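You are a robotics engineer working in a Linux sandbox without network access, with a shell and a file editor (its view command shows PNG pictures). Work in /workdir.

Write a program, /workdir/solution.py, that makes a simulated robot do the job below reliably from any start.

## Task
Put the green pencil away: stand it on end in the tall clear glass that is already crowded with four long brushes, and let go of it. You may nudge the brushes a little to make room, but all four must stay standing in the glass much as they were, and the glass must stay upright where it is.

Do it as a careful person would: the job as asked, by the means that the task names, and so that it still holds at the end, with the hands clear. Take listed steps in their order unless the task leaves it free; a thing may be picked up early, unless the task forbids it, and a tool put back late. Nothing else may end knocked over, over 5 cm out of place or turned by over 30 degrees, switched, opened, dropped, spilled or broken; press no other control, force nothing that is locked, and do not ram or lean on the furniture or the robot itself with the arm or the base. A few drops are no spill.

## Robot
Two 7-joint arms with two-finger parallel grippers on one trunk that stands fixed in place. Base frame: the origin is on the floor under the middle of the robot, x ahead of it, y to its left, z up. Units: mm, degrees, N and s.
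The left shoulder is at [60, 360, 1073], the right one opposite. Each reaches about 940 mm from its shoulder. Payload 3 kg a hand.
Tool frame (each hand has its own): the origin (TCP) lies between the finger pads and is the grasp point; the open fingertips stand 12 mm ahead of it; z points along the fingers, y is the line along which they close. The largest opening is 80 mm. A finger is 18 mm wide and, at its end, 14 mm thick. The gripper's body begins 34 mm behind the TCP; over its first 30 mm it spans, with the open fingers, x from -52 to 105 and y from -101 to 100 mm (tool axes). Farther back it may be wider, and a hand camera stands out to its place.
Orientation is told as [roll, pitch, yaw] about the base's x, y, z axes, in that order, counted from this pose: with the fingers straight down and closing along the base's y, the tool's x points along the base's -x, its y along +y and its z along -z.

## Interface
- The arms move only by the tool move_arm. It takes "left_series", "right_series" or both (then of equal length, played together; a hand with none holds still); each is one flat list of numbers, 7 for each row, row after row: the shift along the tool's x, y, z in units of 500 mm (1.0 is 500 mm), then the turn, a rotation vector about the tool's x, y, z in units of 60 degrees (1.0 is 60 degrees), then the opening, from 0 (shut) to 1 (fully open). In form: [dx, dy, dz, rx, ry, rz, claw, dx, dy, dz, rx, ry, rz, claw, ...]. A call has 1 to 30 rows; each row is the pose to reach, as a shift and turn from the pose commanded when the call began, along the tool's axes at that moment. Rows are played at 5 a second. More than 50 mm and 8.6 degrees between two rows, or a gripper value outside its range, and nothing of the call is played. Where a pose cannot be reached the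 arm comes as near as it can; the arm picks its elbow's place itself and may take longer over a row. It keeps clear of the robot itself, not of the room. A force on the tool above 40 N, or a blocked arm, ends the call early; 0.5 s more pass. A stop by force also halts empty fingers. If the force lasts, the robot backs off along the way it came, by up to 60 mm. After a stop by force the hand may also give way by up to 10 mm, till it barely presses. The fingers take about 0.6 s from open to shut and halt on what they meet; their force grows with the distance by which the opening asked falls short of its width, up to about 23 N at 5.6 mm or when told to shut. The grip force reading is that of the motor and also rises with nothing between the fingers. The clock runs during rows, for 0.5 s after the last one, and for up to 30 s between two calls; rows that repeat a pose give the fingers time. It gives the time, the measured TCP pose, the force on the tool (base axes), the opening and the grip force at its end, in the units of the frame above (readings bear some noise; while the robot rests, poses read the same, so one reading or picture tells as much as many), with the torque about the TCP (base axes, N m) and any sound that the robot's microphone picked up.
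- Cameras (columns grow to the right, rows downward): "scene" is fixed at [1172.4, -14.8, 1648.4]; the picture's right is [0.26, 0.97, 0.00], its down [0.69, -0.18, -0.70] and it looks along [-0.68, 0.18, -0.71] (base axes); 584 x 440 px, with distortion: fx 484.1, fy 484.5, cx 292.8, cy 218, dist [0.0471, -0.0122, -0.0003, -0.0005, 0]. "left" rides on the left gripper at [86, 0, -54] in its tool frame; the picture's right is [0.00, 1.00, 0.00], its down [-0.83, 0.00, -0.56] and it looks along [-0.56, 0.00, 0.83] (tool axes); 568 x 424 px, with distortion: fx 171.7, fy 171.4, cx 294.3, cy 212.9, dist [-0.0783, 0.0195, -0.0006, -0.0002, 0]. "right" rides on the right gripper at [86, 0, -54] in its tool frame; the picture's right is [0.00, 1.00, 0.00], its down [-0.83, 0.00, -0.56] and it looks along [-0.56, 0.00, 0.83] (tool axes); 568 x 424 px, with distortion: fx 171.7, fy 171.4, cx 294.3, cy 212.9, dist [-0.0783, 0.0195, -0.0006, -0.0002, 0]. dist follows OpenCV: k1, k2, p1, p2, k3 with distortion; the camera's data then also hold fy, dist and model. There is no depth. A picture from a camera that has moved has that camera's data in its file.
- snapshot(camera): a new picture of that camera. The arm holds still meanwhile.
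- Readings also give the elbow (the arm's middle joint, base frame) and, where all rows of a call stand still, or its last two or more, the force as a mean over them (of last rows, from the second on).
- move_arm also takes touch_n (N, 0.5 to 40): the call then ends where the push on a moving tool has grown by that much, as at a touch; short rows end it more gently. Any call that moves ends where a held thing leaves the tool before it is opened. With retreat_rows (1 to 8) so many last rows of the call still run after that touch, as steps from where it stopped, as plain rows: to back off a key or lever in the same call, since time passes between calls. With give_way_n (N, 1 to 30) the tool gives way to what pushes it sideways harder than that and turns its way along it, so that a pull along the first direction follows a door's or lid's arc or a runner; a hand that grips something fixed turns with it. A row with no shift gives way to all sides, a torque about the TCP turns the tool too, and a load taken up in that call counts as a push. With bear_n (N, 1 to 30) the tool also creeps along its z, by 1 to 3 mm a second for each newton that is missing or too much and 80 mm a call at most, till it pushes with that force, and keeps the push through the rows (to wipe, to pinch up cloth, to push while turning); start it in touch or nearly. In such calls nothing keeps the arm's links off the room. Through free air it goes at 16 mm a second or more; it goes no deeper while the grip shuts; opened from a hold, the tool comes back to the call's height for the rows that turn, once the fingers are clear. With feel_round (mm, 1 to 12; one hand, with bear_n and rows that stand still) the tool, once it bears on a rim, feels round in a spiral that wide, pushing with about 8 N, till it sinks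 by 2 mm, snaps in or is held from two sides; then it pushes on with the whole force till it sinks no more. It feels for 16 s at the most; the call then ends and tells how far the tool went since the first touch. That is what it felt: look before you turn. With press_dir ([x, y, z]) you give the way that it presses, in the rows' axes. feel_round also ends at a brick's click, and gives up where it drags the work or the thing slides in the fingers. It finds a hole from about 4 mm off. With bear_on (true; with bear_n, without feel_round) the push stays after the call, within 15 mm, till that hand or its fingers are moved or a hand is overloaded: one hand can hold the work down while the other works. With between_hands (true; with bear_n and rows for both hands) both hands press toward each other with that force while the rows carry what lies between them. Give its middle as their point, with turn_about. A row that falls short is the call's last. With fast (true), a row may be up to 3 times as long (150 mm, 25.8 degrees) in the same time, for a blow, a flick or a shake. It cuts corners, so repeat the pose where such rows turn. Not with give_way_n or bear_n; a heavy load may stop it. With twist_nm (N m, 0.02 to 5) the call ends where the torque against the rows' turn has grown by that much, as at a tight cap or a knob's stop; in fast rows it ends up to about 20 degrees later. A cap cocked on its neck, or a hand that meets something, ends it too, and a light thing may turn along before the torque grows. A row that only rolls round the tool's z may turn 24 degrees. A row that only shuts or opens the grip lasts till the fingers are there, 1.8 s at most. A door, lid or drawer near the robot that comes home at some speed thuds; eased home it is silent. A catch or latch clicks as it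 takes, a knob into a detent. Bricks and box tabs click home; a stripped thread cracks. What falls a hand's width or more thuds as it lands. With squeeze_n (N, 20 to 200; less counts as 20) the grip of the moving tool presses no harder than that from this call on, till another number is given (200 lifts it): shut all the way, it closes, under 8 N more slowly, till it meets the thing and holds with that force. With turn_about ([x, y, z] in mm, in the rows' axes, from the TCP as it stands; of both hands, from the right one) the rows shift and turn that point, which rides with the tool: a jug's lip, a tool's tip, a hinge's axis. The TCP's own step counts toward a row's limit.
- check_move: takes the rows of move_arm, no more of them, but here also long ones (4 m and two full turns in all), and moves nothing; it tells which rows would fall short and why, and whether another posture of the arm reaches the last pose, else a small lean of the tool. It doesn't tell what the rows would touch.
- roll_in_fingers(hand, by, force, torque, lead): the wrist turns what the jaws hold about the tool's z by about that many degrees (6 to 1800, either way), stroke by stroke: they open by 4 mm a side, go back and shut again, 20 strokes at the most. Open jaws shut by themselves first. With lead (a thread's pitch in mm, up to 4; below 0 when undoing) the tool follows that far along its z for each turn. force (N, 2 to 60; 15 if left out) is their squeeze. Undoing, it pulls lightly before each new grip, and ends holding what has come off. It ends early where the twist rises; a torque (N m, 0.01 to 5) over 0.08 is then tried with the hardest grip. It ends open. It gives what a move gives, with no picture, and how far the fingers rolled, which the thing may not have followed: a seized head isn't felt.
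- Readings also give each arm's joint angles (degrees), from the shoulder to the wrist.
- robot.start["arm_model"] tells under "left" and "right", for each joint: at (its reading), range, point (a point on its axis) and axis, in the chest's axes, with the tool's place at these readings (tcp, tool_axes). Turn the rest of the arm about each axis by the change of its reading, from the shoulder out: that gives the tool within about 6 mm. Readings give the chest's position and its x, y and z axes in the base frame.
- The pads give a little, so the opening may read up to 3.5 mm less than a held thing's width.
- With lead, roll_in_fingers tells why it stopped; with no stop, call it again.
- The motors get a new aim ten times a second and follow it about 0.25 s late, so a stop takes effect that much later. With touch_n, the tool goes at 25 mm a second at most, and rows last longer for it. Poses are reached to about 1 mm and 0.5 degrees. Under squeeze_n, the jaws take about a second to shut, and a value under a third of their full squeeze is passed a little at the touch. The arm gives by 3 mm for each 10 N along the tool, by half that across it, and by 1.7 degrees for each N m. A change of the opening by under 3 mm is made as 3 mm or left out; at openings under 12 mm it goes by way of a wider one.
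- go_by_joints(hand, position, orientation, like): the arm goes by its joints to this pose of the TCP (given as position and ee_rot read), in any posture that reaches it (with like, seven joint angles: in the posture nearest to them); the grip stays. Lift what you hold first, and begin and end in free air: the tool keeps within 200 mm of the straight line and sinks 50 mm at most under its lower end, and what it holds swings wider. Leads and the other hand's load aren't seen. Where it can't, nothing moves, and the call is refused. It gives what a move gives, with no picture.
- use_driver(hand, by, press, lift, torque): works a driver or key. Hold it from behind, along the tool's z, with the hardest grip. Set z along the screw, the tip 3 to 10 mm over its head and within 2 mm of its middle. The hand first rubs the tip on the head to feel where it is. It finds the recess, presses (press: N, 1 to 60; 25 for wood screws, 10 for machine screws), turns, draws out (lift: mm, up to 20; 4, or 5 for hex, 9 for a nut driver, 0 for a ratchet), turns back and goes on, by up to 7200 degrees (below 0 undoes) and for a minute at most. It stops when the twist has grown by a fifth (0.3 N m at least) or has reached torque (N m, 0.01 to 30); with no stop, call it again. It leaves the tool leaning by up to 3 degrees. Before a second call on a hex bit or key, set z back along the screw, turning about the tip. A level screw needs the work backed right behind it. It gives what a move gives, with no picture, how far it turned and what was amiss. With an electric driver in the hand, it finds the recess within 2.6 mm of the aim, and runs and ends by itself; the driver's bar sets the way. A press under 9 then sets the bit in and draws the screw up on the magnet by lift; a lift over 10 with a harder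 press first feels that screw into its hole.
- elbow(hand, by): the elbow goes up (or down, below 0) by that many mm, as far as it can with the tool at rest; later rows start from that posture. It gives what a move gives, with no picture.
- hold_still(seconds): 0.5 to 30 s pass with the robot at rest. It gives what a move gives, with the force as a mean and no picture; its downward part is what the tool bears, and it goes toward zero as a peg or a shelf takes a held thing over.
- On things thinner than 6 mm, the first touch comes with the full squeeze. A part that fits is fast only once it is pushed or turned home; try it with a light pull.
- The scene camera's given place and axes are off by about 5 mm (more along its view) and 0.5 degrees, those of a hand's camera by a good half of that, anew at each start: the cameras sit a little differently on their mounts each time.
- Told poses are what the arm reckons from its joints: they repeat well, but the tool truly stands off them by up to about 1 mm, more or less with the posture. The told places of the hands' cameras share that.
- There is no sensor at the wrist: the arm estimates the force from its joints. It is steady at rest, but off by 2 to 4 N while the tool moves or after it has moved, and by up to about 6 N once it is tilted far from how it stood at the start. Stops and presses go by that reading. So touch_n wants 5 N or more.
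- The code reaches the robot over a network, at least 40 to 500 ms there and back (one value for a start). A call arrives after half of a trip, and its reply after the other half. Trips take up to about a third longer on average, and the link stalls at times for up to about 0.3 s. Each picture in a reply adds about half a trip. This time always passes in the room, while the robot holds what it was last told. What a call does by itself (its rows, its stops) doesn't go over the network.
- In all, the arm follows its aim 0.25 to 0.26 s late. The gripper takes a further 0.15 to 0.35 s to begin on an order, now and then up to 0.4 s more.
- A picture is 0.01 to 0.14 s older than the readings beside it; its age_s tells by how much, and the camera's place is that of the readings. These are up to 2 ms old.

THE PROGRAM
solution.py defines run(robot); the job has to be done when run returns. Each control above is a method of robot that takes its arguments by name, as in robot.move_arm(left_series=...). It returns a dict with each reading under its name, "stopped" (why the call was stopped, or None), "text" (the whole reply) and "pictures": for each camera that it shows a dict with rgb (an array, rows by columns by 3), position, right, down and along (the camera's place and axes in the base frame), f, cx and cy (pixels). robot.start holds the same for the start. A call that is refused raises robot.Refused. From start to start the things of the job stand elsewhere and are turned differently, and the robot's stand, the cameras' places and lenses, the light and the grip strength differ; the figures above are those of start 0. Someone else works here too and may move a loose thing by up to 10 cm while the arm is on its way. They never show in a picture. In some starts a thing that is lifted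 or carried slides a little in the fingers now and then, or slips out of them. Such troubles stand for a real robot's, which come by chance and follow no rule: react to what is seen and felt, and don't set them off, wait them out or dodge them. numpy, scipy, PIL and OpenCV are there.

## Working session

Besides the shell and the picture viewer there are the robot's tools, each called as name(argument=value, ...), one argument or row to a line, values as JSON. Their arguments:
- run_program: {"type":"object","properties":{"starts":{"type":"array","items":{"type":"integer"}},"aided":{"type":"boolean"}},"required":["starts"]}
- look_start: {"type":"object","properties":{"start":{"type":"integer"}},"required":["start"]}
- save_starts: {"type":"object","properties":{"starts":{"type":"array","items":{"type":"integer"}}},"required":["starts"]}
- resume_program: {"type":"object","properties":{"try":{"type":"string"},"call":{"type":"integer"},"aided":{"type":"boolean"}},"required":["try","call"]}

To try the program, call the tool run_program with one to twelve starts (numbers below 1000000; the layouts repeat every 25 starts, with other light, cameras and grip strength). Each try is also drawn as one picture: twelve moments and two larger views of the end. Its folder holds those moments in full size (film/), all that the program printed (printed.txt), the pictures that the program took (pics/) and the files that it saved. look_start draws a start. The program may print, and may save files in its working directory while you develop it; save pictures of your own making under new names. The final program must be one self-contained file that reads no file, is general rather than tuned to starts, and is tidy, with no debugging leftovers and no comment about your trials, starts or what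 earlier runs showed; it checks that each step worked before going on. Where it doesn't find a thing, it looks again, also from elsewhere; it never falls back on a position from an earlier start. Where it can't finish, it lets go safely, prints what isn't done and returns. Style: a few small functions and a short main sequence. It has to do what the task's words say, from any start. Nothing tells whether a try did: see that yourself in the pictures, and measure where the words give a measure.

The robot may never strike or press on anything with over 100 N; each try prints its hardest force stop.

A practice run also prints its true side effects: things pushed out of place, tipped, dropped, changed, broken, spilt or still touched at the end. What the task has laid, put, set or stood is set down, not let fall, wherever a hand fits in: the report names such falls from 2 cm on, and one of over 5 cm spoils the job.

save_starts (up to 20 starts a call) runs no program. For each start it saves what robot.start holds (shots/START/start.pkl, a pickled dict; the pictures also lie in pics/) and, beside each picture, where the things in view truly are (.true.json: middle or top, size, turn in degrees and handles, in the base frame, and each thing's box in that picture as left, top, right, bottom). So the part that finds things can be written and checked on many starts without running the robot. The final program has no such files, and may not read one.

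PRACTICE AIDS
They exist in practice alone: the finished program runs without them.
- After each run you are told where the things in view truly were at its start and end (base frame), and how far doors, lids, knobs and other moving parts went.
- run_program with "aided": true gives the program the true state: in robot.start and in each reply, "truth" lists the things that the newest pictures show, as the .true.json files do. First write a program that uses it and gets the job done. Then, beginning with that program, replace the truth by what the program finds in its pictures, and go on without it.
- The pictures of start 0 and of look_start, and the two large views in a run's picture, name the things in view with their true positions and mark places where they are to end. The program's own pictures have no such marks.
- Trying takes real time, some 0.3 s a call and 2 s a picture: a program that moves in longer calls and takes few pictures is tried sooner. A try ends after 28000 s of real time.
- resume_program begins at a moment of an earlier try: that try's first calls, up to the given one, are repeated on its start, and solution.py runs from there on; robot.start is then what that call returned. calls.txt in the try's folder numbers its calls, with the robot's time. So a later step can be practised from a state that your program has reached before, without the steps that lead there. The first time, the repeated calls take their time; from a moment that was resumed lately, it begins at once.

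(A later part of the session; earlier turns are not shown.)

```bash
cd /workdir && wc -l dev/core.py && cat dev/core.py | sed -n 1,400p
```

```text
783 dev/core.py
"""Stand the green pencil in the glass of brushes.

The pencil is taken by its eraser end, turned upright and lowered into the
free side of the glass.  If it lies so that this grip cannot be had, it is first
laid or drawn to a better place.  Units: mm and degrees, in the base frame.
"""
from collections import namedtuple
from itertools import chain, islice, product

import cv2
import numpy as np
from scipy import ndimage
from scipy.spatial.transform import Rotation

UP = np.array([0., 0., 1.])
FINGERS_DOWN = np.diag([-1., 1., -1.])
SIDE = {'left': 1, 'right': -1}
AREA = (500, -650), (1000, 750)                          # the part of the bench that is searched
BENCH, FLOOR, RIM, TIPS = 800., 813.5, 950., 1040.       # heights: bench, glass floor, rim, brush tips
CLEAR, HIGH = 1130., 1220.                               # travel heights: empty or level, pencil upright
LENGTH, GREEN, HOLD = 172., (24., 158.), 14.             # along the pencil, from its eraser end
RESTING = [0, -21, -7, 126, -2, 75, -41]                 # the joint angles of a parked arm
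SPOTS = 8, 30, 60, 86, 120, 152                          # where the pencil may be taken to move it on the bench
SLANTS = 0, 12, 22, -20, -33, -42                        # how far the hand may lean, toward its camera or away
PULL = 48.                                               # the length of a drag
ROUNDS = 20
FINGERS = np.array([                                     # boxes round the shut fingers and the hand, in tool axes
    [[-9, -14, -8], [9, 14, 12]], [[-10, -22, -20], [10, 22, -8]], [[-11, -26, -34], [11, 26, -20]]], float)
BODY = np.array([
    [[-22, -102, -50], [22, 102, -34]], [[-32, -104, -100], [32, 104, -50]],
    [[-53, -20, -82], [-30, 20, -42]], [[72, -17, -82], [110, 17, -45]], [[30, -8, -100], [72, 8, -66]],
    [[-50, -100, -135], [50, 100, -100]], [[-55, -55, -270], [55, 55, -135]]], float)

Pose = namedtuple('Pose', 'p R')                         # the TCP and the tool's axes
Pencil = namedtuple('Pencil', 'end along')               # the eraser end and the way to the tip
Glass = namedtuple('Glass', 'centre brushes views')      # each brush as its foot and its tip
Bench = namedtuple('Bench', 'edge room')                 # the front edge's x; the free room round points
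Placing = namedtuple('Placing', 'hand slant seat')
Plan = namedtuple('Plan', 'kind hand grip held route')   # held: the pencil in tool axes


class Mishap(Exception):
    """A step did not work out."""


# ---------------------------------------------------------------- geometry

def unit(vector):
    return vector / np.linalg.norm(vector)


def level(angle):
    return np.array([np.cos(np.radians(angle)), np.sin(np.radians(angle)), 0.])


def heading(vector):
    return np.degrees(np.arctan2(vector[1], vector[0]))


def wrap(angle):
    return (angle + 180) % 360 - 180


def turn(vector):
    return Rotation.from_rotvec(vector, degrees=True).as_matrix()


def raised(pose, height):
    return Pose(pose.p + height * UP, pose.R)


def backed(pose, distance):
    return Pose(pose.p - distance * pose.R[:, 2], pose.R)


def on(pencil, distance):
    """The points that lie at these distances from the pencil's eraser end."""
    return pencil.end + np.multiply.outer(distance, pencil.along)


def in_tool(pose, pencil):
    return Pencil((pencil.end - pose.p) @ pose.R, pencil.along @ pose.R)


def in_room(pose, held):
    return Pencil(pose.p + pose.R @ held.end, pose.R @ held.along)


def grip_pose(point, along, toward, slant):
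    """The pose whose fingertips just pass the pencil at `point`, leaning back by `slant`."""
    c, s = np.cos(np.radians(slant)), np.sin(np.radians(slant))
    x, z = s * toward - c * along, c * toward + s * along
    return Pose(point - (12 * c + 9 * abs(s) - 4) * toward, np.c_[x, np.cross(z, x), z])


# ---------------------------------------------------------------- the arm's reach and room

def shoulder(hand):
    return np.array([60., 360. * SIDE[hand], 1073.])


def stretch(hand, pose):
    """The distance from shoulder to wrist; the arm is straight at 719."""
    x, y, z = (shoulder(hand) - pose.p) @ pose.R
    return np.hypot(z + 207, np.hypot(x, y) - 88)


def wrist_turn(hand, pose):
    """About the angle of the last joint, which runs from -209 to 119."""
    x, y, _ = (shoulder(hand) + 450 * UP - pose.p) @ pose.R
    return wrap(SIDE[hand] * heading((x, y)) + 45) - 45


def bend(hand, pose):
    """By how much level fingers point aside from the arm; the wrist cannot pass through straight."""
    return wrap(heading(pose.R[:, 2]) - heading(pose.p - shoulder(hand)))


def leeway(hand, pose):
    """What the arm has to spare at this pose and just before it, in mm of reach or degrees of the wrist."""
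    wrist = wrist_turn(hand, pose)
    return min(719 - stretch(hand, pose), 719 - stretch(hand, backed(pose, 70)), 119 - wrist, wrist + 209)


def aloft(hand, pose, height=CLEAR, limit=680):
    """The pose at a travel height, drawn in toward the shoulder as far as the reach asks."""
    pose = raised(pose, height - pose.p[2])
    while stretch(hand, pose) > limit:
        pose = Pose(pose.p + 5 * level(heading(shoulder(hand) - pose.p)), pose.R)
    return pose


def chart(hand, pose):
    """Position, swing and twist of a pose, the twist counted the way the wrist can turn."""
    z = pose.R[:, 2]
    swing = np.cross(-UP, z) / np.sinc(np.arccos(np.clip(-z[2], -1, 1)) / np.pi) * 180 / np.pi
    near = heading(pose.p - shoulder(hand)) + SIDE[hand] * wrist_turn(hand, pose)
    return np.r_[pose.p, swing[:2], near + wrap(heading(-(turn(-swing) @ pose.R)[:, 0]) - near)]


def between(hand, poses, step, angle):
    """The poses after the first, filled in so that no step is longer than given."""
    path = []
    for a, b in zip(poses, poses[1:]):
        a, b = chart(hand, a), chart(hand, b)
        count = int(max(np.linalg.norm((b - a)[:3]) / step, np.linalg.norm((b - a)[3:]) / angle)) + 1
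        for *place, swing_x, swing_y, twist in np.linspace(a, b, count + 1)[1:]:
            path.append(Pose(np.array(place), turn([swing_x, swing_y, 0]) @ turn(twist * UP) @ FINGERS_DOWN))
    return path


def line_gap(line, points):
    return np.linalg.norm(points - on(line, np.clip((points - line.end) @ line.along, 0, LENGTH)), axis=1).min()


def hand_gap(pose, points, opening=14):
    boxes = np.r_[FINGERS + np.outer((-.5, .5), (0, opening, 0)), BODY]
    local = ((points - pose.p) @ pose.R)[:, None]
    return np.linalg.norm(local - np.clip(local, boxes[:, 0], boxes[:, 1]), axis=2).min()


def forearm_gap(hand, pose, points):
    z = pose.R[:, 2]
    back = unit(shoulder(hand) + 250 * UP - pose.p + 207 * z)
    wrist = pose.p - 207 * z + 88 * unit(back - z * (back @ z))
    hub = wrist + 72 * SIDE[hand] * unit(np.cross(back, z))
    return min(line_gap(Pencil(start, back), points) for start in (wrist, hub)) - 64


def brush_points(glass, start, count):
    return np.concatenate([np.linspace(foot + start * (tip - foot), tip, count) for foot, tip in glass.brushes])


def path_gap(hand, poses, glass, held=None, opening=14):
    """How near the arm and a held pencil come to the glass and its brushes."""
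    wall = [glass.centre + 30 * level(a) + z * UP for a in range(0, 360, 30) for z in np.linspace(BENCH, RIM, 8)]
    points = np.r_[wall, brush_points(glass, .65, 6)]
    return min(min(hand_gap(pose, points, opening), forearm_gap(hand, pose, points),
                   line_gap(in_room(pose, held), points) if held else np.inf)
               for pose in poses[:1] + between(hand, poses, 20, 8))


# ---------------------------------------------------------------- seeing

def project(picture, points):
    """The rows and columns at which the points are seen."""
    local = (points - picture['position']) @ np.array([picture[axis] for axis in ('right', 'down', 'along')]).T
    x, y = np.moveaxis(local[..., :2] / np.maximum(local[..., 2:], 1), -1, 0)
    k1, k2, p1, p2, k3 = picture['dist']
    r = np.minimum(x * x + y * y, 5)
    gain = 1 + r * (k1 + r * (k2 + r * k3)) + 2 * (p1 * y + p2 * x)
    return np.array([picture['fy'] * (y * gain + p1 * r) + picture['cy'],
                     picture['f'] * (x * gain + p2 * r) + picture['cx']])


def sample(picture, image, points):
    """The image's values at the points; 0 outside the picture."""
    return ndimage.map_coordinates(image, project(picture, points), order=1)


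def tone(picture, red, green, blue):
    """A mix of the logarithms of the colours, so that contrasts do not depend on the light."""
    return np.log(picture['rgb'] + 8.) @ (red, green, blue)


def greenness(picture):
    return tone(picture, -.7, 1, -.3)


def plane(low, high, height, step):
    x, y = np.mgrid[low[0]:high[0]:step, low[1]:high[1]:step]
    return np.dstack([x, y, np.full(x.shape, height)])


def see_rim(pictures, low, high, step):
    """The foot of the likeliest thin dark ring at the rim's height, and the share of it that shows."""
    grid, inside = plane(np.subtract(low, 40), np.add(high, 40), RIM, step), np.s_[int(40 / step):-int(40 / step)]
    score = 0
    for picture in pictures:
        light = sample(picture, tone(picture, 0, 1, 0), grid)
        for angle in range(0, 360, 10):
            shifts = np.round(np.outer((25, 31, 37), level(angle)[:2]) / step).astype(int)
            inner, ring, outer = (np.roll(light, -shift, (0, 1)) for shift in shifts)
            score += np.clip((np.minimum(inner, outer) - ring) / .15, 0, 1) * (ring > 1) / (36 * len(pictures))
    score = ndimage.gaussian_filter(score, 1 / step)[inside, inside]
    return grid[inside, inside].reshape(-1, 3)[score.argmax()] * (1, 1, 0), score.max()


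def stick_lines(centre, top, radii):
    """Lines from the floor of the glass up to `top` that pass the rim at these radii, and points along each."""
    feet = [foot for foot in plane((-24, -24), (25, 25), FLOOR, 4).reshape(-1, 3) if np.hypot(*foot[:2]) < 25]
    rests = [radius * level(angle) + RIM * UP for radius in radii for angle in range(0, 360, 4)]
    reach = (top - FLOOR) / (RIM - FLOOR)
    lines = centre + np.array([(foot, foot + reach * (rest - foot)) for foot in feet for rest in rests])
    return lines, lines[:, :1] + np.linspace(.25, .95, 24)[:, None] * np.diff(lines, axis=1)


def see_brushes(views, centre):
    """Up to four lines in the glass that are dark in all views."""
    lines, points = stick_lines(centre, TIPS, [23.5])
    dark = [ndimage.black_tophat(ndimage.gaussian_filter(tone(view, 0, 1, 0), .5), 15) / .6 for view in views]
    seen = [sample(view, np.clip(image, 0, 1), points) for view, image in zip(views, dark)]
    score, brushes = np.sort(seen, axis=0)[:2].mean((0, 2)), []
    while len(brushes) < 4 and score.max() > .25:
        best = score.argmax()
        brushes.append(lines[best])
        score[np.linalg.norm(points - points[best], axis=2)[:, 8:].min(1) < 6] = 0
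    return np.array(brushes)


def see_glass(views, guess):
    """The glass and its brushes from views all round it; the camera's mounting error cancels between them."""
    guess, _ = see_rim(views, guess - 40, guess + 40, 2)
    rims, scores = zip(*(see_rim([view], guess - 12, guess + 12, .5) for view in views))
    if np.mean(scores) < .35:
        return None
    centre = np.mean(rims, axis=0)
    views = [dict(view, position=view['position'] + centre - rim) for view, rim in zip(views, rims)]
    brushes = see_brushes(views, centre)
    return Glass(centre, brushes, views) if len(brushes) > 1 else None


def green_lines(glass):
    """How much greener than the bench each line is along which the pencil can stand in the glass."""
    _, points = stick_lines(glass.centre, FLOOR + 145, [10, 17, 23.5])
    bench, seen = plane(glass.centre - (0, 100, 0), glass.centre + 100, BENCH, 5), []
    for view in glass.views:
        green = ndimage.gaussian_filter(tone(view, -.5, 1, -.5), .7)
        green -= np.median(sample(view, green, bench))
        seen.append(sample(view, np.clip((green - .02) / .08, 0, 1), points))
    return np.mean(seen, axis=(0, 2))


def pencil_stands_in(glass, first):
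    """Whether a line in the glass has turned green since the first look."""
    return (green_lines(glass) - green_lines(first)).max() > .2


def green_streak(picture):
    """The likeliest pencil-sized green streak on the bench: its score, its middle and its heading."""
    grid = plane(*AREA, BENCH + 4, 2)
    ridge = np.clip(ndimage.white_tophat(sample(picture, greenness(picture), grid), 9) / .2, 0, 1)
    around, found = plane((-70, -70), (71, 71), 0, 2), []
    for angle in range(0, 180, 3):
        short, off = np.abs(around @ level(angle)) < 66, np.abs(around @ level(angle + 90))
        line, flanks = short & (off < 2.5), short & (off > 8) & (off < 13)
        score = cv2.filter2D(ridge.astype(np.float32), -1, line / line.sum() - flanks / flanks.sum())
        found.append((score.max(), grid.reshape(-1, 3)[score.argmax()], angle))
    return max(found, key=lambda streak: streak[0])


def see_pencil(picture):
    """The pencil lying on the bench, or None unless the picture shows all of it."""
    score, middle, angle = green_streak(picture)
    if score < .6:
        return None
    s, w = np.mgrid[-100:100, -8:9]
    green = sample(picture, greenness(picture), middle + s[..., None] * level(angle) + w[..., None] * level(angle + 90))
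    green = np.maximum(green - np.median(green[:, [0, -1]]), 1e-3)
    profile = ndimage.gaussian_filter1d(green[:, 5:-5].mean(1), 1.5)
    body = np.flatnonzero(profile > np.median(profile[40:160]) / 2)
    body = max(np.split(body, np.flatnonzero(np.diff(body) > 30) + 1), key=len)
    axis = np.polyfit(s[body].ravel(), w[body].ravel(), 1, w=green[body].ravel())
    first, last = (middle + e * level(angle) + np.polyval(axis, e) * level(angle + 90) for e in s[body[[0, -1]], 0])
    middle, along = (first + last) / 2, unit(last - first)
    ways = [Pencil(middle - np.mean(GREEN) * way, way) for way in (along, -along)]
    pink = [sample(picture, tone(picture, .3, -1, .7), on(way, np.arange(3, 20))).mean() for way in ways]
    whole = abs(np.linalg.norm(last - first) - np.ptp(GREEN)) < 8 and np.ptp(pink) > .04
    return ways[np.argmax(pink)] if whole else None


def see_sag(picture, pose, held):
    """The angle by which the pencil has pivoted in the fingers, or None if it is not seen there."""
    across = unit(np.cross(pose.R @ held.along, picture['position'] - pose.p))
    angles = np.arange(-16, 26, .25)
    lines = np.array([on(in_room(Pose(pose.p, pose.R @ turn([0, a, 0])), held), np.arange(45, 155, 2)) for a in angles])
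    green = sample(picture, greenness(picture), lines[:, None] + np.arange(-26, 26.1, .5)[:, None, None] * across)
    ridge = ndimage.gaussian_filter1d(green[:, 18:-18] - np.maximum(green[:, :-36], green[:, 36:]), 3, axis=1)
    if np.mean(ridge > .05, axis=2).max() < .75:
        return None
    score = np.maximum(ridge, 0).mean(2).max(1)
    return np.average(angles, weights=np.maximum(score - .85 * score.max(), 0))


def see_bench(pictures, pencil, glass):
    """The bare part of the bench: the smooth patch round the pencil and the glass."""
    grid, beside = plane(*AREA, BENCH, 5), np.cross(UP, pencil.along)
    line = on(pencil, np.arange(0, LENGTH, 5))
    seeds = np.r_[line[::2] + np.copysign(25, beside[0]) * beside,
                  [glass.centre + 60 * level(angle) for angle in range(-60, 61, 10)]]

    def at(values, points):
        return ndimage.map_coordinates(values, (points - grid[0, 0]).T[:2] / 5, order=0)

    def seeded(smooth):
        patches = ndimage.label(ndimage.binary_opening(smooth, iterations=2))[0]
        return np.isin(patches, np.flatnonzero(np.bincount(at(patches, seeds))[1:] > 3) + 1)

    votes = 0
    for picture in pictures:
        light, warmth = (sample(picture, ndimage.gaussian_filter(tone(picture, *mix), .7), grid)
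                         for mix in ((0, 1, 0), (1, 0, -1)))
        edges = np.hypot(*(ndimage.gaussian_gradient_magnitude(values, .7) for values in (light, warmth)))
        votes += seeded((edges < .04) & (light > 1))
    under_pencil = np.linalg.norm(grid[:, :, None] - line, axis=3).min(2) < 24
    room = 5 * ndimage.distance_transform_edt(np.pad(seeded((votes > 1) | under_pencil), 1))[1:-1, 1:-1]
    return Bench(grid[np.argmax(np.sum(room > 0, axis=1) > 40), 0, 0], lambda points: at(room, points).min())


# ---------------------------------------------------------------- planning

def failures(pose, failed):
    """How often a step has gone wrong at about this place; it counts half if the hand was turned otherwise."""
    return sum(1 if np.trace(pose.R.T @ R) > 2.8 else .5 for p, R in failed if np.linalg.norm(pose.p - p) < 20)


def placings(glass, failed):
    """The best poses for holding the pencil in the glass, leaning away from the brushes."""
    brushes, tips, found = brush_points(glass, 0, 24), glass.brushes[:, 1], []
    swept = np.concatenate([brush_points(glass, .65, 9)] + [tips - drop * UP for drop in range(10, 120, 10)])
    for side, (foot, rest) in product(range(0, 360, 15), ((9, 16), (4, 19), (0, 22))):
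        along = unit((foot - rest) * level(side) + (FLOOR - RIM) * UP)
        pencil = Pencil(glass.centre + foot * level(side) + FLOOR * UP - LENGTH * along, along)
        room = line_gap(pencil, brushes) - 7
        for way, slant in product(range(0, 360, 6) if room > 0 else (), (0, 10, 20)):
            seat = grip_pose(on(pencil, HOLD), along, unit(level(way) - along * (level(way) @ along)), slant)
            gap = hand_gap(seat, swept) - 4
            for hand in SIDE:
                far = max(stretch(hand, seat), stretch(hand, raised(seat, 160)))
                bent = abs(bend(hand, seat))
                if far < 712 and bent > 25 and gap > -3:
                    cost = max(0, far - 670) / 6 + max(0, 55 - bent) / 5 + rest / 8 - min(gap, 14) - min(room, 10)
                    cost += 4 * failures(seat, failed)
                    found.append((cost, (hand, slant, way // 18), Placing(hand, slant, seat)))
    best = {}
    for cost, kind, placing in sorted(found, key=lambda entry: entry[0]):
        best.setdefault(kind, (cost, placing))
    return [placing for cost, placing in best.values() if cost < min(entry[0] for entry in best.values()) + 3]


def approach(hand, grip):
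    return [aloft(hand, backed(grip, 70)), backed(grip, 70), grip]


def showing(hand, seat, bench):
    """Where the held pencil is looked at: over the bench and leaning away from its edge, in case it falls."""
    place = np.array([np.clip(bench.edge + 95, 700, 820), 0, HIGH])
    yaw = heading(place - shoulder(hand)) + SIDE[hand] * (20 if SIDE[hand] * bend(hand, seat) > 0 else -45)
    return Pose(place, turn(yaw * UP) @ turn([0, -55, 0]) @ turn(180 * UP) @ FINGERS_DOWN)


def watching(hand, shown):
    """The pose from which this hand's camera looks level at the pencil that is shown."""
    return Pose(shown.p + (-185, 205 * SIDE[hand], -10), turn(-55 * SIDE[hand] * UP) @ turn([0, -48, 0]) @ FINGERS_DOWN)


def direct_plans(pencil, glass, bench, options, failed, spare):
    """Ways to take the pencil by its eraser end and stand it in the glass, with so much room to spare."""
    for hand, slant, seat in options:
        grip = grip_pose(on(pencil, HOLD), pencil.along, -UP, slant)
```

```bash
cd /workdir && sed -n 400,820p dev/core.py
```

```text
        grip = grip_pose(on(pencil, HOLD), pencil.along, -UP, slant)
        if failures(grip, failed) or leeway(hand, grip) < 11 + spare:
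            continue
        if path_gap(hand, approach(hand, grip), glass) > 20 + spare:
            held = in_tool(grip, pencil)
            finish = [showing(hand, seat, bench), aloft(hand, seat, HIGH, 710), raised(seat, 165)]
            for detour, margin in (([], 25 + spare), ([aloft(hand, grip, CLEAR, 700)], 5 + spare)):
                start = [raised(grip, 70), *detour]
                if path_gap(hand, start + finish[:1], glass, held) > margin and path_gap(hand, finish, glass, held) > 1:
                    yield Plan('direct', hand, grip, held, start + finish + [seat])


def awkwardness(hand, grip, opening, glass, failed):
    """How poor a pose at the bench is for reach and for room beside the glass; infinite if it will not do."""
    if (spare := leeway(hand, grip)) < 6 or (gap := path_gap(hand, approach(hand, grip), glass, None, opening)) < 2:
        return np.inf
    return max(0, 29 - spare) + max(0, 35 - gap) ** 2 / 10 + 30 * failures(grip, failed)


def ranked(entries):
    """The choices in (cost, choice) entries that have a finite cost, cheapest first."""
    return [choice for cost, choice in sorted(entries, key=lambda entry: entry[0]) if cost < np.inf]


def relay_grips(pencil, glass, bench, taker, failed):
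    """Grips anywhere along the pencil, each with a cost that is low where the fingers come down on bare bench."""
    for hand, way, spot, slant in product(SIDE, (1, -1), SPOTS, SLANTS):
        grip = grip_pose(on(pencil, spot), way * pencil.along, -UP, slant)
        cost = awkwardness(hand, grip, 28, glass, failed) + abs(spot - 86) / 6 + abs(slant) / 4 + 10 * (hand != taker)
        cost -= 3 * min(bench.room(grip.p + np.outer((28, -28), grip.R[:, 1])), 15)
        yield cost, Plan('relay', hand, grip, in_tool(grip, pencil), [])


def drag_plans(pencil, glass, bench, failed):
    """Ways to draw the pencil out of a tight or far place with one fingertip of the open hand, each with its cost."""
    for pull in map(level, range(0, 360, 15)):
        way = np.linspace(0, PULL * pull, 7)
        gaps = [min(110, line_gap(pencil, glass.centre + BENCH * UP - shift[None])) for shift in way]
        if min(gaps) < min(gaps[0], 60) - 1 or (on(pencil, LENGTH / 2) + way[-1])[0] < bench.edge + 35:
            continue
        for spot, aside, hand, slant in product(SPOTS, np.outer((47, -47), np.cross(UP, pull)), SIDE, SLANTS):
            middle = on(pencil, spot) - 5 * pull + aside
            grip = grip_pose(middle, -np.copysign(1, slant) * pull, -UP, slant)
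            cost = awkwardness(hand, grip, 80, glass, failed) + abs(spot - 86) / 6
            cost += way[-1, 0] - gaps[-1] - min(bench.room(middle + aside + way), 20)
            yield cost, Plan('drag', hand, grip, None, [Pose(grip.p + way[-1], grip.R)])


def effort(hand, start, goal):
    change = chart(hand, goal) - chart(hand, start)
    return np.hypot(*change[:2]) + abs(change[5])


def free_lies(glass, bench, options):
    """Places for the pencil on bare bench, each with a cost that is low where the way on to the glass is easy."""
    for x, y, angle in product(range(625, 876, 25), range(-450, 551, 50), range(0, 360, 15)):
        lie = Pencil(np.array([x, y, BENCH + 4]) - LENGTH / 2 * level(angle), level(angle))
        space = bench.room(on(lie, np.arange(-20, LENGTH + 5, 12)))
        if space > 30 and line_gap(lie, glass.centre[None] + BENCH * UP) > 110:
            cost = x / 5
            for rank, (hand, slant, seat) in enumerate(options[:4]):
                grip = grip_pose(on(lie, HOLD), lie.along, -UP, slant)
                if leeway(hand, grip) > 30:
                    cost = min(cost, rank + effort(hand, grip, seat) / 15)
            yield cost - min(space, 80) / 2, lie


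def relay_plans(taking, lies, glass, failed):
    """Ways to lay the pencil down elsewhere, low over the bench or high over the glass, each with the place."""
    _, hand, grip, held, _ = taking
    found, margin = [], min(15, .7 * path_gap(hand, approach(hand, grip), glass, held))
    for cost, lie in lies:
        axes = turn((heading(lie.along) - heading(grip.R @ held.along)) * UP) @ grip.R
        lay = Pose(lie.end - axes @ held.end, axes)
        if leeway(hand, lay) > 20:
            cost += effort(hand, grip, lay) / 20 + 30 * failures(lay, failed)
            found += [(cost, False, lay, lie), (cost + 20, True, lay, lie)]
    found.sort(key=lambda entry: entry[0])
    for rank in np.unique(np.geomspace(1, len(found), 60).astype(int)) if found else ():
        _, high, lay, lie = found[rank - 1]
        detour = [*approach(hand, grip)[1::-1], *approach(hand, lay)[:2]] if high else []
        route = [raised(grip, 30), *detour, raised(lay, 30)]
        if path_gap(hand, approach(hand, lay), glass) > 25 and path_gap(hand, route, glass, held) > margin:
            yield taking._replace(route=route + [lay]), lie


# ---------------------------------------------------------------- moving

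class Rig:
    """The robot and its last readings, moved by poses in the base frame."""

    def __init__(self, robot):
        self.robot, self.now, self.claw = robot, robot.start, dict.fromkeys(SIDE, 1.)
        self.taken = None                                # the plan by which the pencil is held

    def pose(self, hand):
        axes = Rotation.from_euler('xyz', self.now[hand + '_ee_rot'], degrees=True).as_matrix() @ FINGERS_DOWN
        return Pose(np.array(self.now[hand + '_position'], float), axes)

    def series(self, hand, path):
        p0, R0 = self.pose(hand)
        rows = [(*(p - p0) @ R0 / 500, *Rotation.from_matrix(R0.T @ R).as_rotvec(degrees=True) / 60, self.claw[hand])
                for p, R in path]
        return {hand + '_series': np.ravel(rows).tolist()}

    def reaches(self, hand, *poses):
        path = between(hand, [self.pose(hand), *poses], 300, 40)
        try:
            return 'every row is in reach' in self.robot.check_move(**self.series(hand, path))['text']
        except self.robot.Refused:
            return False

    def move(self, hand, *poses, step=40, exact=True, **touch):
        """Go through the poses; with touch_n, end early at a touch and tell whether there was one."""
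        path = between(hand, [self.pose(hand), *poses], step, 7)
        for part in (path[first:first + 24] for first in range(0, len(path), 24)):
            self.now = self.robot.move_arm(**self.series(hand, part), **touch)
            if self.taken and not self.holds():
                raise Mishap('the pencil has slipped out of the fingers')
            if self.now['stopped']:
                if touch and 'force on the tool changed' in self.now['stopped']:
                    return True
                raise Mishap(self.now['stopped'])
            miss = chart(hand, self.pose(hand)) - chart(hand, part[-1])
            if exact and (np.linalg.norm(miss[:3]) > 8 or np.linalg.norm(wrap(miss[3:])) > 5):
                raise Mishap('the arm fell short of its pose')
        return False

    def rest(self, hand):
        """Go to the waiting place by the joints, which also brings the elbow back to its usual place."""
        place, yaw = [500, 420 * SIDE[hand], 1170], -35 * SIDE[hand]
        try:
            self.now = self.robot.go_by_joints(hand=hand, position=place, orientation=[0, 0, yaw], like=RESTING)
        except self.robot.Refused:
            self.move(hand, Pose(np.array(place), turn(yaw * UP) @ FINGERS_DOWN))
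        if self.now['stopped']:
            raise Mishap(self.now['stopped'])

    def grip(self, hand, opening):
        self.claw[hand], self.taken = opening / 80, None
        self.now = self.robot.move_arm(**self.series(hand, [self.pose(hand)] * 5))

    def holds(self):
        slipped = 'left the tool' in (self.now['stopped'] or '')
        return self.taken and self.now[self.taken.hand + '_opening'] > 3 and not slipped

    def look(self, camera):
        return self.robot.snapshot(camera=camera)['pictures'][camera]


def rise(rig, hand):
    """Go up to the travel height, or as near to it as the arm can."""
    pose = rig.pose(hand)
    height, leave, straight = (CLEAR, backed, 70) if pose.R[2, 2] < -.7 else (HIGH, raised, 160)
    if pose.p[2] < height - 10:
        free = leave(pose, min(height - pose.p[2], straight))
        rig.move(hand, free, aloft(hand, free, height, 700), exact=False)


def park(rig, hand):
    """Rise, then go and wait in front of the bench."""
    rise(rig, hand)
    if np.abs(np.subtract(rig.now[hand + '_joint angles'], RESTING)).max() > 10:
        rig.rest(hand)


def views_around(rig, point):
    """Three pictures from above the point, a third of a turn apart, by the nearer hand."""
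    hand, other = sorted(SIDE, key=lambda side: np.linalg.norm(point - shoulder(side)))
    park(rig, other)
    rig.claw[hand], views = 1., []
    for wrist in (90, -30, -150)[::1 if wrist_turn(hand, rig.pose(hand)) > -60 else -1]:
        yaw = heading(point - shoulder(hand)) + SIDE[hand] * wrist
        rig.move(hand, aloft(hand, Pose(point, turn(yaw * UP) @ FINGERS_DOWN)))
        views.append(rig.look(hand))
    return views


def lookouts(rig, scene):
    """Pictures to search in: the scene camera's, then those from places all along the bench."""
    yield [scene]
    for y in (0, 280, -280, 520, -520):
        yield views_around(rig, np.array([720., y, 0]))


def find_glass(rig, scene, known):
    """The glass, measured from right above it; if it has been seen already, that place is looked at first."""
    guesses = (see_rim(pictures, *AREA, 2) for pictures in lookouts(rig, scene))
    for guess, score in chain([(known.centre, 1)] if known else [], guesses):
        if score > .28 and (glass := see_glass(views_around(rig, guess), guess)):
            return glass
    return None


def alike(pencil, others):
    return [other for other in others
            if np.linalg.norm(other.end - pencil.end) < 25 and other.along @ pencil.along > .99]


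def find_pencil(rig, scene):
    """The pencil, measured from right above it, and the pictures taken there."""
    for pictures in lookouts(rig, scene):
        score, guess, _ = max(map(green_streak, pictures), key=lambda streak: streak[0])
        if score > .5:
            views = views_around(rig, guess)
            near, far = (list(filter(None, map(see_pencil, group))) for group in (views, pictures))
            for pencil in near:
                if len(alike(pencil, near + far)) > 1:
                    end, along = np.mean(alike(pencil, near), axis=0)
                    return Pencil(end, unit(along)), views
    return None, []


def choose_plan(rig, pencil, glass, bench, failed):
    """A plan that the arm confirms: straight to the glass, else to a better place on the bench."""
    options, fallback = placings(glass, failed), None

    def feasible(plan):
        return rig.reaches(plan.hand, *approach(plan.hand, plan.grip), *plan.route)

    def direct(lying, spare):
        return next(filter(feasible, islice(direct_plans(lying, glass, bench, options, failed, spare), 12)), None)

    if (plan := direct(pencil, 0)) or not options:
        return plan
    lies = [(cost, lie) for cost, lie in free_lies(glass, bench, options) if not alike(lie, [pencil])]
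    grips = ranked(relay_grips(pencil, glass, bench, options[0].hand, failed))
    for taking in islice(filter(feasible, grips[:40]), 8):
        for plan, lie in islice(relay_plans(taking, lies, glass, failed), 8):
            if feasible(plan):
                if direct(lie, 7):
                    return plan
                fallback = fallback or plan
    return fallback or next(filter(feasible, ranked(drag_plans(pencil, glass, bench, failed))[:40]), None)


def lower(rig, hand, pose):
    """Go down gently till something is met; tell whether it was."""
    return rig.move(hand, raised(pose, -8), step=3, touch_n=5)


def reach_down(rig, hand, grip, opening, highest):
    """Bring the fingertips down to the bench, or on to a thing that is lower than `highest`."""
    rig.claw[hand] = opening / 80
    above, before, _ = approach(hand, grip)
    rig.move(hand, above)
    if not rig.move(hand, before, raised(grip, 18), touch_n=12) and not lower(rig, hand, grip):
        rig.move(hand, grip)
    if rig.pose(hand).p[2] > grip.p[2] + highest:
        raise Mishap('something is in the way of the hand')


def drag(rig, plan):
    reach_down(rig, plan.hand, plan.grip, 80, 10)
    p, R = rig.pose(plan.hand)
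    end = Pose(p + plan.route[0].p - plan.grip.p, R)
    rig.move(plan.hand, end, step=5, exact=False, bear_n=6, press_dir=(-UP @ R).tolist())


def pick_up(rig, plan):
    reach_down(rig, plan.hand, plan.grip, 28, 5)
    rig.grip(plan.hand, 0)
    if not 4 < rig.now[plan.hand + '_opening'] < 10:
        rig.grip(plan.hand, 28)
        raise Mishap('the fingers did not shut on the pencil')
    rig.taken = plan


def lay_down(rig, hand, route):
    rig.move(hand, *route[:-1], raised(route[-1], 18))
    if not lower(rig, hand, route[-1]) and route[-1] is not rig.taken.grip:
        raise Mishap('no bench was felt under the pencil')
    rig.grip(hand, 24)


def check_hang(rig, plan):
    """By how much the pencil has pivoted in the fingers, as the other hand's camera sees it."""
    other = min(SIDE, key=lambda side: side == plan.hand)
    rig.claw[other] = 1.
    rig.move(other, watching(other, rig.pose(plan.hand)))
    sag = see_sag(rig.look(other), rig.pose(plan.hand), plan.held)
    park(rig, other)
    if sag is None or abs(sag) > 15:
        raise Mishap('the pencil does not hang in the fingers as it should')
    return sag if abs(sag) > 1 else 0


def check_glass(rig, scene, glass):
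    """Make sure that the scene camera does not see the glass elsewhere than it did."""
    (before, was), (after, now) = (see_rim([picture], glass.centre - 150, glass.centre + 150, 1)
                                   for picture in (scene, rig.look('scene')))
    if min(was, now) > .4 and np.linalg.norm(after - before) > 5:
        raise Mishap('the glass has moved')


def stand_in_glass(rig, plan, scene, glass):
    """See how the pencil hangs, turn it upright over the glass, lower it to the floor and let go."""
    hand = plan.hand
    rig.move(hand, *plan.route[1:-3])
    sag = check_hang(rig, plan)
    check_glass(rig, scene, glass)
    top, hover, seat = (Pose(p, R @ turn([0, -sag, 0])) for p, R in plan.route[-3:])
    rig.move(hand, top, hover, step=30)
    if rig.move(hand, raised(seat, 14), step=10, touch_n=8):
        raise Mishap('something is in the way in the glass')
    lower(rig, hand, seat)
    rig.grip(hand, 15)
    rig.move(hand, raised(seat, 40), step=8)
    rig.move(hand, hover, top)


def carry_out(rig, plan, scene, glass, failed):
    failed.append(plan.grip)                             # till the pencil is in the fingers
    if plan.kind == 'drag':
        return drag(rig, plan)
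    pick_up(rig, plan)
    failed.pop()
    rig.move(plan.hand, plan.route[0], step=15)
    if plan.kind == 'relay':
        return lay_down(rig, plan.hand, plan.route[1:])
    return stand_in_glass(rig, plan, scene, glass)


def clear_hands(rig):
    """Park both hands, after putting the pencil back where it lay if it is still held."""
    if rig.holds():
        hand, grip = rig.taken.hand, rig.taken.grip
        back = [aloft(hand, grip, CLEAR + 40, 700), raised(grip, 70), grip]
        rise(rig, hand)
        if not rig.reaches(hand, *back):
            park(rig, hand)
        lay_down(rig, hand, back)
    rig.taken = None
    for hand in SIDE:
        park(rig, hand)


# ---------------------------------------------------------------- the job

def verdict(first, glass):
    """How the job stands, now that the pencil does not lie on the bench."""
    if not pencil_stands_in(glass, first):
        return 'Not done: the pencil was found neither on the bench nor in the glass.'
    shifts = np.linalg.norm(first.brushes[:, None, 1] - glass.brushes[:, 1], axis=2).min(1)
    if np.linalg.norm(glass.centre - first.centre) > 15:
        return 'The pencil stands in the glass, but the glass is not where it was.'
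    if len(glass.brushes) < 4 or shifts.max() > 25:
        return 'The pencil stands in the glass, but not all four brushes are seen as they were.'
    return 'Done: the pencil stands in the glass, and the brushes are as they were.'


def put_pencil_away(rig):
    """Look, then act, round after round, till the pencil is seen in the glass; tell how it ended."""
    first, failed = None, []
    for _ in range(ROUNDS):
        try:
            clear_hands(rig)
            scene = rig.look('scene')
            if not (glass := find_glass(rig, scene, first)):
                return 'Not done: the glass of brushes was not found.'
            first = first or glass
            put_away = pencil_stands_in(glass, first) and not any(map(see_pencil, [scene, *glass.views]))
            pencil, views = (None, []) if put_away else find_pencil(rig, scene)
            if not pencil:
                return verdict(first, glass)
            clear_hands(rig)
            bench = see_bench([scene, *views, *glass.views], pencil, glass)
            if not (plan := choose_plan(rig, pencil, glass, bench, failed)):
                return 'Not done: no safe way was found to take the pencil to the glass.'
            carry_out(rig, plan, scene, glass, failed)
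        except (Mishap, rig.robot.Refused) as why:
            print('Trying again:', why)
            if rig.holds():
                failed.append(rig.taken.route[-1])
    return 'Not done: the pencil has not been seen standing in the glass.'


def run(robot):
    rig = Rig(robot)
    print(put_pencil_away(rig))
    try:
        clear_hands(rig)
    except (Mishap, robot.Refused) as why:
        print('The hands could not be cleared:', why)
```

```bash
cd /workdir && python3 - <<'E'
import ast,re
src=open('dev/core.py').read()
t=ast.parse(src)
names=set()
for n in t.body:
    if isinstance(n,(ast.FunctionDef,ast.ClassDef)): names.add(n.name)
    elif isinstance(n,ast.Assign):
        for x in n.targets:
            for y in ast.walk(x):
                if isinstance(y,ast.Name): names.add(y.id)
    elif isinstance(n,(ast.Import,ast.ImportFrom)):
        for a in n.names: names.add(a.asname or a.name)
used={n.id for n in ast.walk(t) if isinstance(n,ast.Name) and isinstance(n.ctx,ast.Load)}
print('unused',names-used)
print('maxlen',max(map(len,src.splitlines())))
print(re.findall(r'truth|open\(|imwrite|pickle|start \d|trial',src))
for f in ast.walk(t):
    if isinstance(f,ast.FunctionDef):
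        st={n.id for n in ast.walk(f) if isinstance(n,ast.Name) and isinstance(n.ctx,ast.Store)}|{a.arg for a in f.args.args}
        ld={n.id for n in ast.walk(f) if isinstance(n,ast.Name) and isinstance(n.ctx,ast.Load)}
        if st-ld-{'_'}: print(f.name,st-ld)
E
cp dev/core.py solution.py; cmp dev/core.py dev/core_v7.py && echo same; ls
```

```text
unused {'run'}
maxlen 120
[]
same
dev
pics
runs
shots
solution.py
start0
trace.txt
```

run_program(
  starts=[15,16,17,18,19,20,21,22,23,24],
  aided=false,
)

```text
start 15: the program ran to its end; ended at 163 s after 65 calls; force stops 0; side effects: none; picture: runs/029_start15/film.png
truly, at the start (base frame, mm): pencil middle [802.0, 44.0, 804.0], turned 36.0 degrees; tall glass middle [881.0, 269.0, 875.0], turned -123.0 degrees; art brush middle [876.0, 249.0, 926.0], turned -104.0 degrees; art brush middle [888.0, 248.0, 926.0], turned -73.0 degrees; art brush middle [901.0, 260.0, 926.0], turned -25.0 degrees; art brush middle [901.0, 272.0, 924.0], turned -28.0 degrees; eraser middle [750.0, -113.0, 806.0], turned -90.0 degrees
truly, at the end (base frame, mm): pencil middle [861.0, 274.0, 900.0], turned -33.0 degrees; tall glass middle [881.0, 269.0, 875.0], turned -123.0 degrees; art brush middle [876.0, 249.0, 926.0], turned -104.0 degrees; art brush middle [888.0, 248.0, 926.0], turned -73.0 degrees; art brush middle [901.0, 260.0, 926.0], turned -25.0 degrees; art brush middle [901.0, 272.0, 924.0], turned -28.0 degrees
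truly, parts that move: engraver emergency stop slides from 0 (shut) to 6 (open) mm: 0 at the start, 0 to 0 on the way, 0 at the end; engraver hood turns from 0 (shut) to 135 (open) degrees: -0 at the start, -0 to -0 on the way, -0 at the end
Trying again: the pencil has slipped out of the fingers
Done: the pencil stands in the glass, and the brushes are as they were.

start 16: the program ran to its end; ended at 1488 s after 1922 calls; force stops 0; side effects: none; picture: runs/029_start16/film.png
truly, at the start (base frame, mm): pencil middle [795.0, -154.0, 804.0], turned 92.0 degrees; tall glass middle [891.0, -44.0, 875.0], turned -173.0 degrees; art brush middle [872.0, -53.0, 926.0], turned -154.0 degrees; art brush middle [879.0, -62.0, 926.0], turned -123.0 degrees; art brush middle [897.0, -65.0, 926.0], turned -75.0 degrees; art brush middle [906.0, -57.0, 924.0], turned -78.0 degrees
truly, at the end (base frame, mm): pencil middle [801.0, -448.0, 804.0], turned 90.0 degrees; tall glass middle [891.0, -44.0, 875.0], turned -173.0 degrees; art brush middle [872.0, -53.0, 926.0], turned -154.0 degrees; art brush middle [879.0, -62.0, 926.0], turned -123.0 degrees; art brush middle [897.0, -65.0, 926.0], turned -75.0 degrees; art brush middle [906.0, -57.0, 924.0], turned -78.0 degrees
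Not done: the pencil has not been seen standing in the glass.

start 17: the program ran to its end; ended at 191 s after 70 calls; force stops 0; side effects: none; picture: runs/029_start17/film.png
truly, at the start (base frame, mm): pencil middle [726.0, -37.0, 804.0], turned 79.0 degrees; tall glass middle [933.0, 221.0, 875.0], turned -109.0 degrees; art brush middle [932.0, 200.0, 926.0], turned -91.0 degrees; art brush middle [944.0, 202.0, 926.0], turned -60.0 degrees; art brush middle [955.0, 216.0, 926.0], turned -12.0 degrees; art brush middle [951.0, 229.0, 924.0], turned -15.0 degrees; eraser middle [800.0, -224.0, 806.0], turned -90.0 degrees
truly, at the end (base frame, mm): pencil middle [914.0, 225.0, 900.0], turned -25.0 degrees; tall glass middle [933.0, 221.0, 875.0], turned -109.0 degrees; art brush middle [932.0, 200.0, 926.0], turned -91.0 degrees; art brush middle [944.0, 202.0, 926.0], turned -60.0 degrees; art brush middle [955.0, 216.0, 926.0], turned -12.0 degrees; art brush middle [951.0, 229.0, 924.0], turned -15.0 degrees
truly, parts that move: engraver emergency stop slides from 0 (shut) to 6 (open) mm: 0 at the start, 0 to 0 on the way, 0 at the end; engraver hood turns from 0 (shut) to 135 (open) degrees: -0 at the start, -0 to -0 on the way, -0 at the end
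Done: the pencil stands in the glass, and the brushes are as they were.

start 18: the program ran to its end; ended at 486 s after 214 calls; force stops 0; side effects: none; picture: runs/029_start18/film.png
truly, at the start (base frame, mm): pencil middle [697.0, -104.0, 804.0], turned -113.0 degrees; tall glass middle [741.0, 278.0, 875.0], turned -55.0 degrees; art brush middle [758.0, 265.0, 926.0], turned -36.0 degrees; art brush middle [763.0, 276.0, 926.0], turned -5.0 degrees; art brush middle [757.0, 293.0, 926.0], turned 43.0 degrees; art brush middle [745.0, 297.0, 924.0], turned 40.0 degrees
truly, at the end (base frame, mm): pencil middle [731.0, 262.0, 900.0], turned 65.0 degrees; tall glass middle [741.0, 278.0, 875.0], turned -55.0 degrees; art brush middle [758.0, 265.0, 926.0], turned -36.0 degrees; art brush middle [763.0, 276.0, 926.0], turned -5.0 degrees; art brush middle [757.0, 293.0, 926.0], turned 43.0 degrees; art brush middle [745.0, 297.0, 924.0], turned 40.0 degrees
truly, parts that move: engraver emergency stop slides from 0 (shut) to 6 (open) mm: 0 at the start, 0 to 0 on the way, 0 at the end
Trying again: the pencil has slipped out of the fingers
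Trying again: the pencil has slipped out of the fingers
Trying again: the fingers did not shut on the pencil
Trying again: the pencil has slipped out of the fingers
Done: the pencil stands in the glass, and the brushes are as they were.

start 19: the program ran to its end; ended at 185 s after 70 calls; force stops 0; side effects: none; picture: runs/029_start19/film.png
truly, at the start (base frame, mm): pencil middle [719.0, -295.0, 804.0], turned -135.0 degrees; tall glass middle [738.0, -170.0, 875.0], turned -130.0 degrees; art brush middle [730.0, -189.0, 926.0], turned -111.0 degrees; art brush middle [742.0, -191.0, 926.0], turned -80.0 degrees; art brush middle [757.0, -182.0, 926.0], turned -32.0 degrees; art brush middle [758.0, -169.0, 924.0], turned -35.0 degrees
truly, at the end (base frame, mm): pencil middle [722.0, -159.0, 900.0], turned -49.0 degrees; tall glass middle [738.0, -170.0, 875.0], turned -130.0 degrees; art brush middle [730.0, -189.0, 926.0], turned -111.0 degrees; art brush middle [742.0, -191.0, 926.0], turned -80.0 degrees; art brush middle [757.0, -182.0, 926.0], turned -32.0 degrees; art brush middle [758.0, -169.0, 924.0], turned -35.0 degrees
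Done: the pencil stands in the glass, and the brushes are as they were.

start 20: the program ran to its end; ended at 276 s after 97 calls; force stops 0; side effects: none; picture: runs/029_start20/film.png
truly, at the start (base frame, mm): pencil middle [674.0, -125.0, 804.0], turned 62.0 degrees; tall glass middle [769.0, 325.0, 875.0], turned -69.0 degrees; art brush middle [782.0, 308.0, 926.0], turned -51.0 degrees; art brush middle [789.0, 318.0, 926.0], turned -20.0 degrees; art brush middle [788.0, 335.0, 926.0], turned 28.0 degrees; art brush middle [778.0, 343.0, 924.0], turned 25.0 degrees
truly, at the end (base frame, mm): pencil middle [756.0, 312.0, 900.0], turned 36.0 degrees; tall glass middle [769.0, 325.0, 875.0], turned -69.0 degrees; art brush middle [782.0, 308.0, 926.0], turned -51.0 degrees; art brush middle [790.0, 318.0, 926.0], turned -20.0 degrees; art brush middle [788.0, 335.0, 926.0], turned 28.0 degrees; art brush middle [778.0, 343.0, 924.0], turned 25.0 degrees
truly, parts that move: engraver emergency stop slides from 0 (shut) to 6 (open) mm: 0 at the start, 0 to 0 on the way, 0 at the end; engraver hood turns from 0 (shut) to 135 (open) degrees: -0 at the start, -0 to -0 on the way, -0 at the end
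Trying again: the fingers did not shut on the pencil
Done: the pencil stands in the glass, and the brushes are as they were.

start 21: the program ran to its end; ended at 184 s after 71 calls; force stops 0; side effects: none; picture: runs/029_start21/film.png
truly, at the start (base frame, mm): pencil middle [922.0, -112.0, 804.0], turned 15.0 degrees; tall glass middle [894.0, 66.0, 875.0], turned -80.0 degrees; art brush middle [904.0, 47.0, 926.0], turned -62.0 degrees; art brush middle [913.0, 55.0, 926.0], turned -30.0 degrees; art brush middle [915.0, 73.0, 926.0], turned 17.0 degrees; art brush middle [906.0, 82.0, 924.0], turned 14.0 degrees
truly, at the end (base frame, mm): pencil middle [877.0, 66.0, 899.0], turned 4.0 degrees; tall glass middle [894.0, 66.0, 875.0], turned -80.0 degrees; art brush middle [904.0, 47.0, 926.0], turned -62.0 degrees; art brush middle [913.0, 55.0, 926.0], turned -31.0 degrees; art brush middle [915.0, 73.0, 926.0], turned 17.0 degrees; art brush middle [906.0, 82.0, 924.0], turned 14.0 degrees
Done: the pencil stands in the glass, and the brushes are as they were.

start 22: the program ran to its end; ended at 358 s after 142 calls; force stops 0; side effects: none; picture: runs/029_start22/film.png
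truly, at the start (base frame, mm): pencil middle [826.0, -114.0, 804.0], turned 78.0 degrees; tall glass middle [774.0, 191.0, 875.0], turned 123.0 degrees; art brush middle [758.0, 204.0, 926.0], turned 141.0 degrees; art brush middle [753.0, 194.0, 926.0], turned 172.0 degrees; art brush middle [757.0, 177.0, 926.0], turned -140.0 degrees; art brush middle [769.0, 172.0, 924.0], turned -143.0 degrees; eraser middle [750.0, -359.0, 806.0], turned -90.0 degrees
truly, at the end (base frame, mm): pencil middle [789.0, 204.0, 900.0], turned -118.0 degrees; tall glass middle [774.0, 191.0, 875.0], turned 123.0 degrees; art brush middle [758.0, 204.0, 926.0], turned 141.0 degrees; art brush middle [753.0, 194.0, 926.0], turned 172.0 degrees; art brush middle [757.0, 177.0, 926.0], turned -140.0 degrees; art brush middle [769.0, 172.0, 924.0], turned -143.0 degrees; eraser middle [750.0, -359.0, 806.0], turned -90.0 degrees
truly, parts that move: engraver emergency stop slides from 0 (shut) to 6 (open) mm: 0 at the start, 0 to 0 on the way, 0 at the end; engraver hood turns from 0 (shut) to 135 (open) degrees: -0 at the start, -0 to -0 on the way, -0 at the end
Trying again: the fingers did not shut on the pencil
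Trying again: something is in the way of the hand
Done: the pencil stands in the glass, and the brushes are as they were.

start 23: the program ran to its end; ended at 111 s after 44 calls; force stops 0; side effects: none; picture: runs/029_start23/film.png
truly, at the start (base frame, mm): pencil middle [798.0, -63.0, 804.0], turned -6.0 degrees; tall glass middle [801.0, 46.0, 875.0], turned -57.0 degrees; art brush middle [817.0, 33.0, 926.0], turned -39.0 degrees; art brush middle [822.0, 43.0, 926.0], turned -7.0 degrees; art brush middle [818.0, 60.0, 926.0], turned 41.0 degrees; art brush middle [806.0, 65.0, 924.0], turned 37.0 degrees; eraser middle [768.0, -250.0, 806.0], turned -90.0 degrees
truly, at the end (base frame, mm): pencil middle [793.0, 30.0, 900.0], turned 58.0 degrees; tall glass middle [801.0, 46.0, 875.0], turned -57.0 degrees; art brush middle [817.0, 33.0, 926.0], turned -39.0 degrees; art brush middle [822.0, 43.0, 926.0], turned -7.0 degrees; art brush middle [818.0, 60.0, 926.0], turned 41.0 degrees; art brush middle [806.0, 65.0, 924.0], turned 37.0 degrees
Done: the pencil stands in the glass, and the brushes are as they were.

start 24: the program ran to its end; ended at 381 s after 144 calls; force stops 0; side effects: none; picture: runs/029_start24/film.png
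truly, at the start (base frame, mm): pencil middle [821.0, -124.0, 804.0], turned -26.0 degrees; tall glass middle [791.0, 50.0, 875.0], turned -109.0 degrees; art brush middle [791.0, 29.0, 926.0], turned -90.0 degrees; art brush middle [802.0, 31.0, 926.0], turned -59.0 degrees; art brush middle [813.0, 46.0, 926.0], turned -11.0 degrees; art brush middle [809.0, 58.0, 924.0], turned -14.0 degrees
truly, at the end (base frame, mm): pencil middle [772.0, 52.0, 899.0], turned -12.0 degrees; tall glass middle [791.0, 50.0, 875.0], turned -109.0 degrees; art brush middle [791.0, 29.0, 926.0], turned -90.0 degrees; art brush middle [802.0, 31.0, 926.0], turned -59.0 degrees; art brush middle [813.0, 46.0, 926.0], turned -11.0 degrees; art brush middle [809.0, 58.0, 924.0], turned -14.0 degrees
Trying again: the fingers did not shut on the pencil
Done: the pencil stands in the glass, and the brushes are as they were.
```

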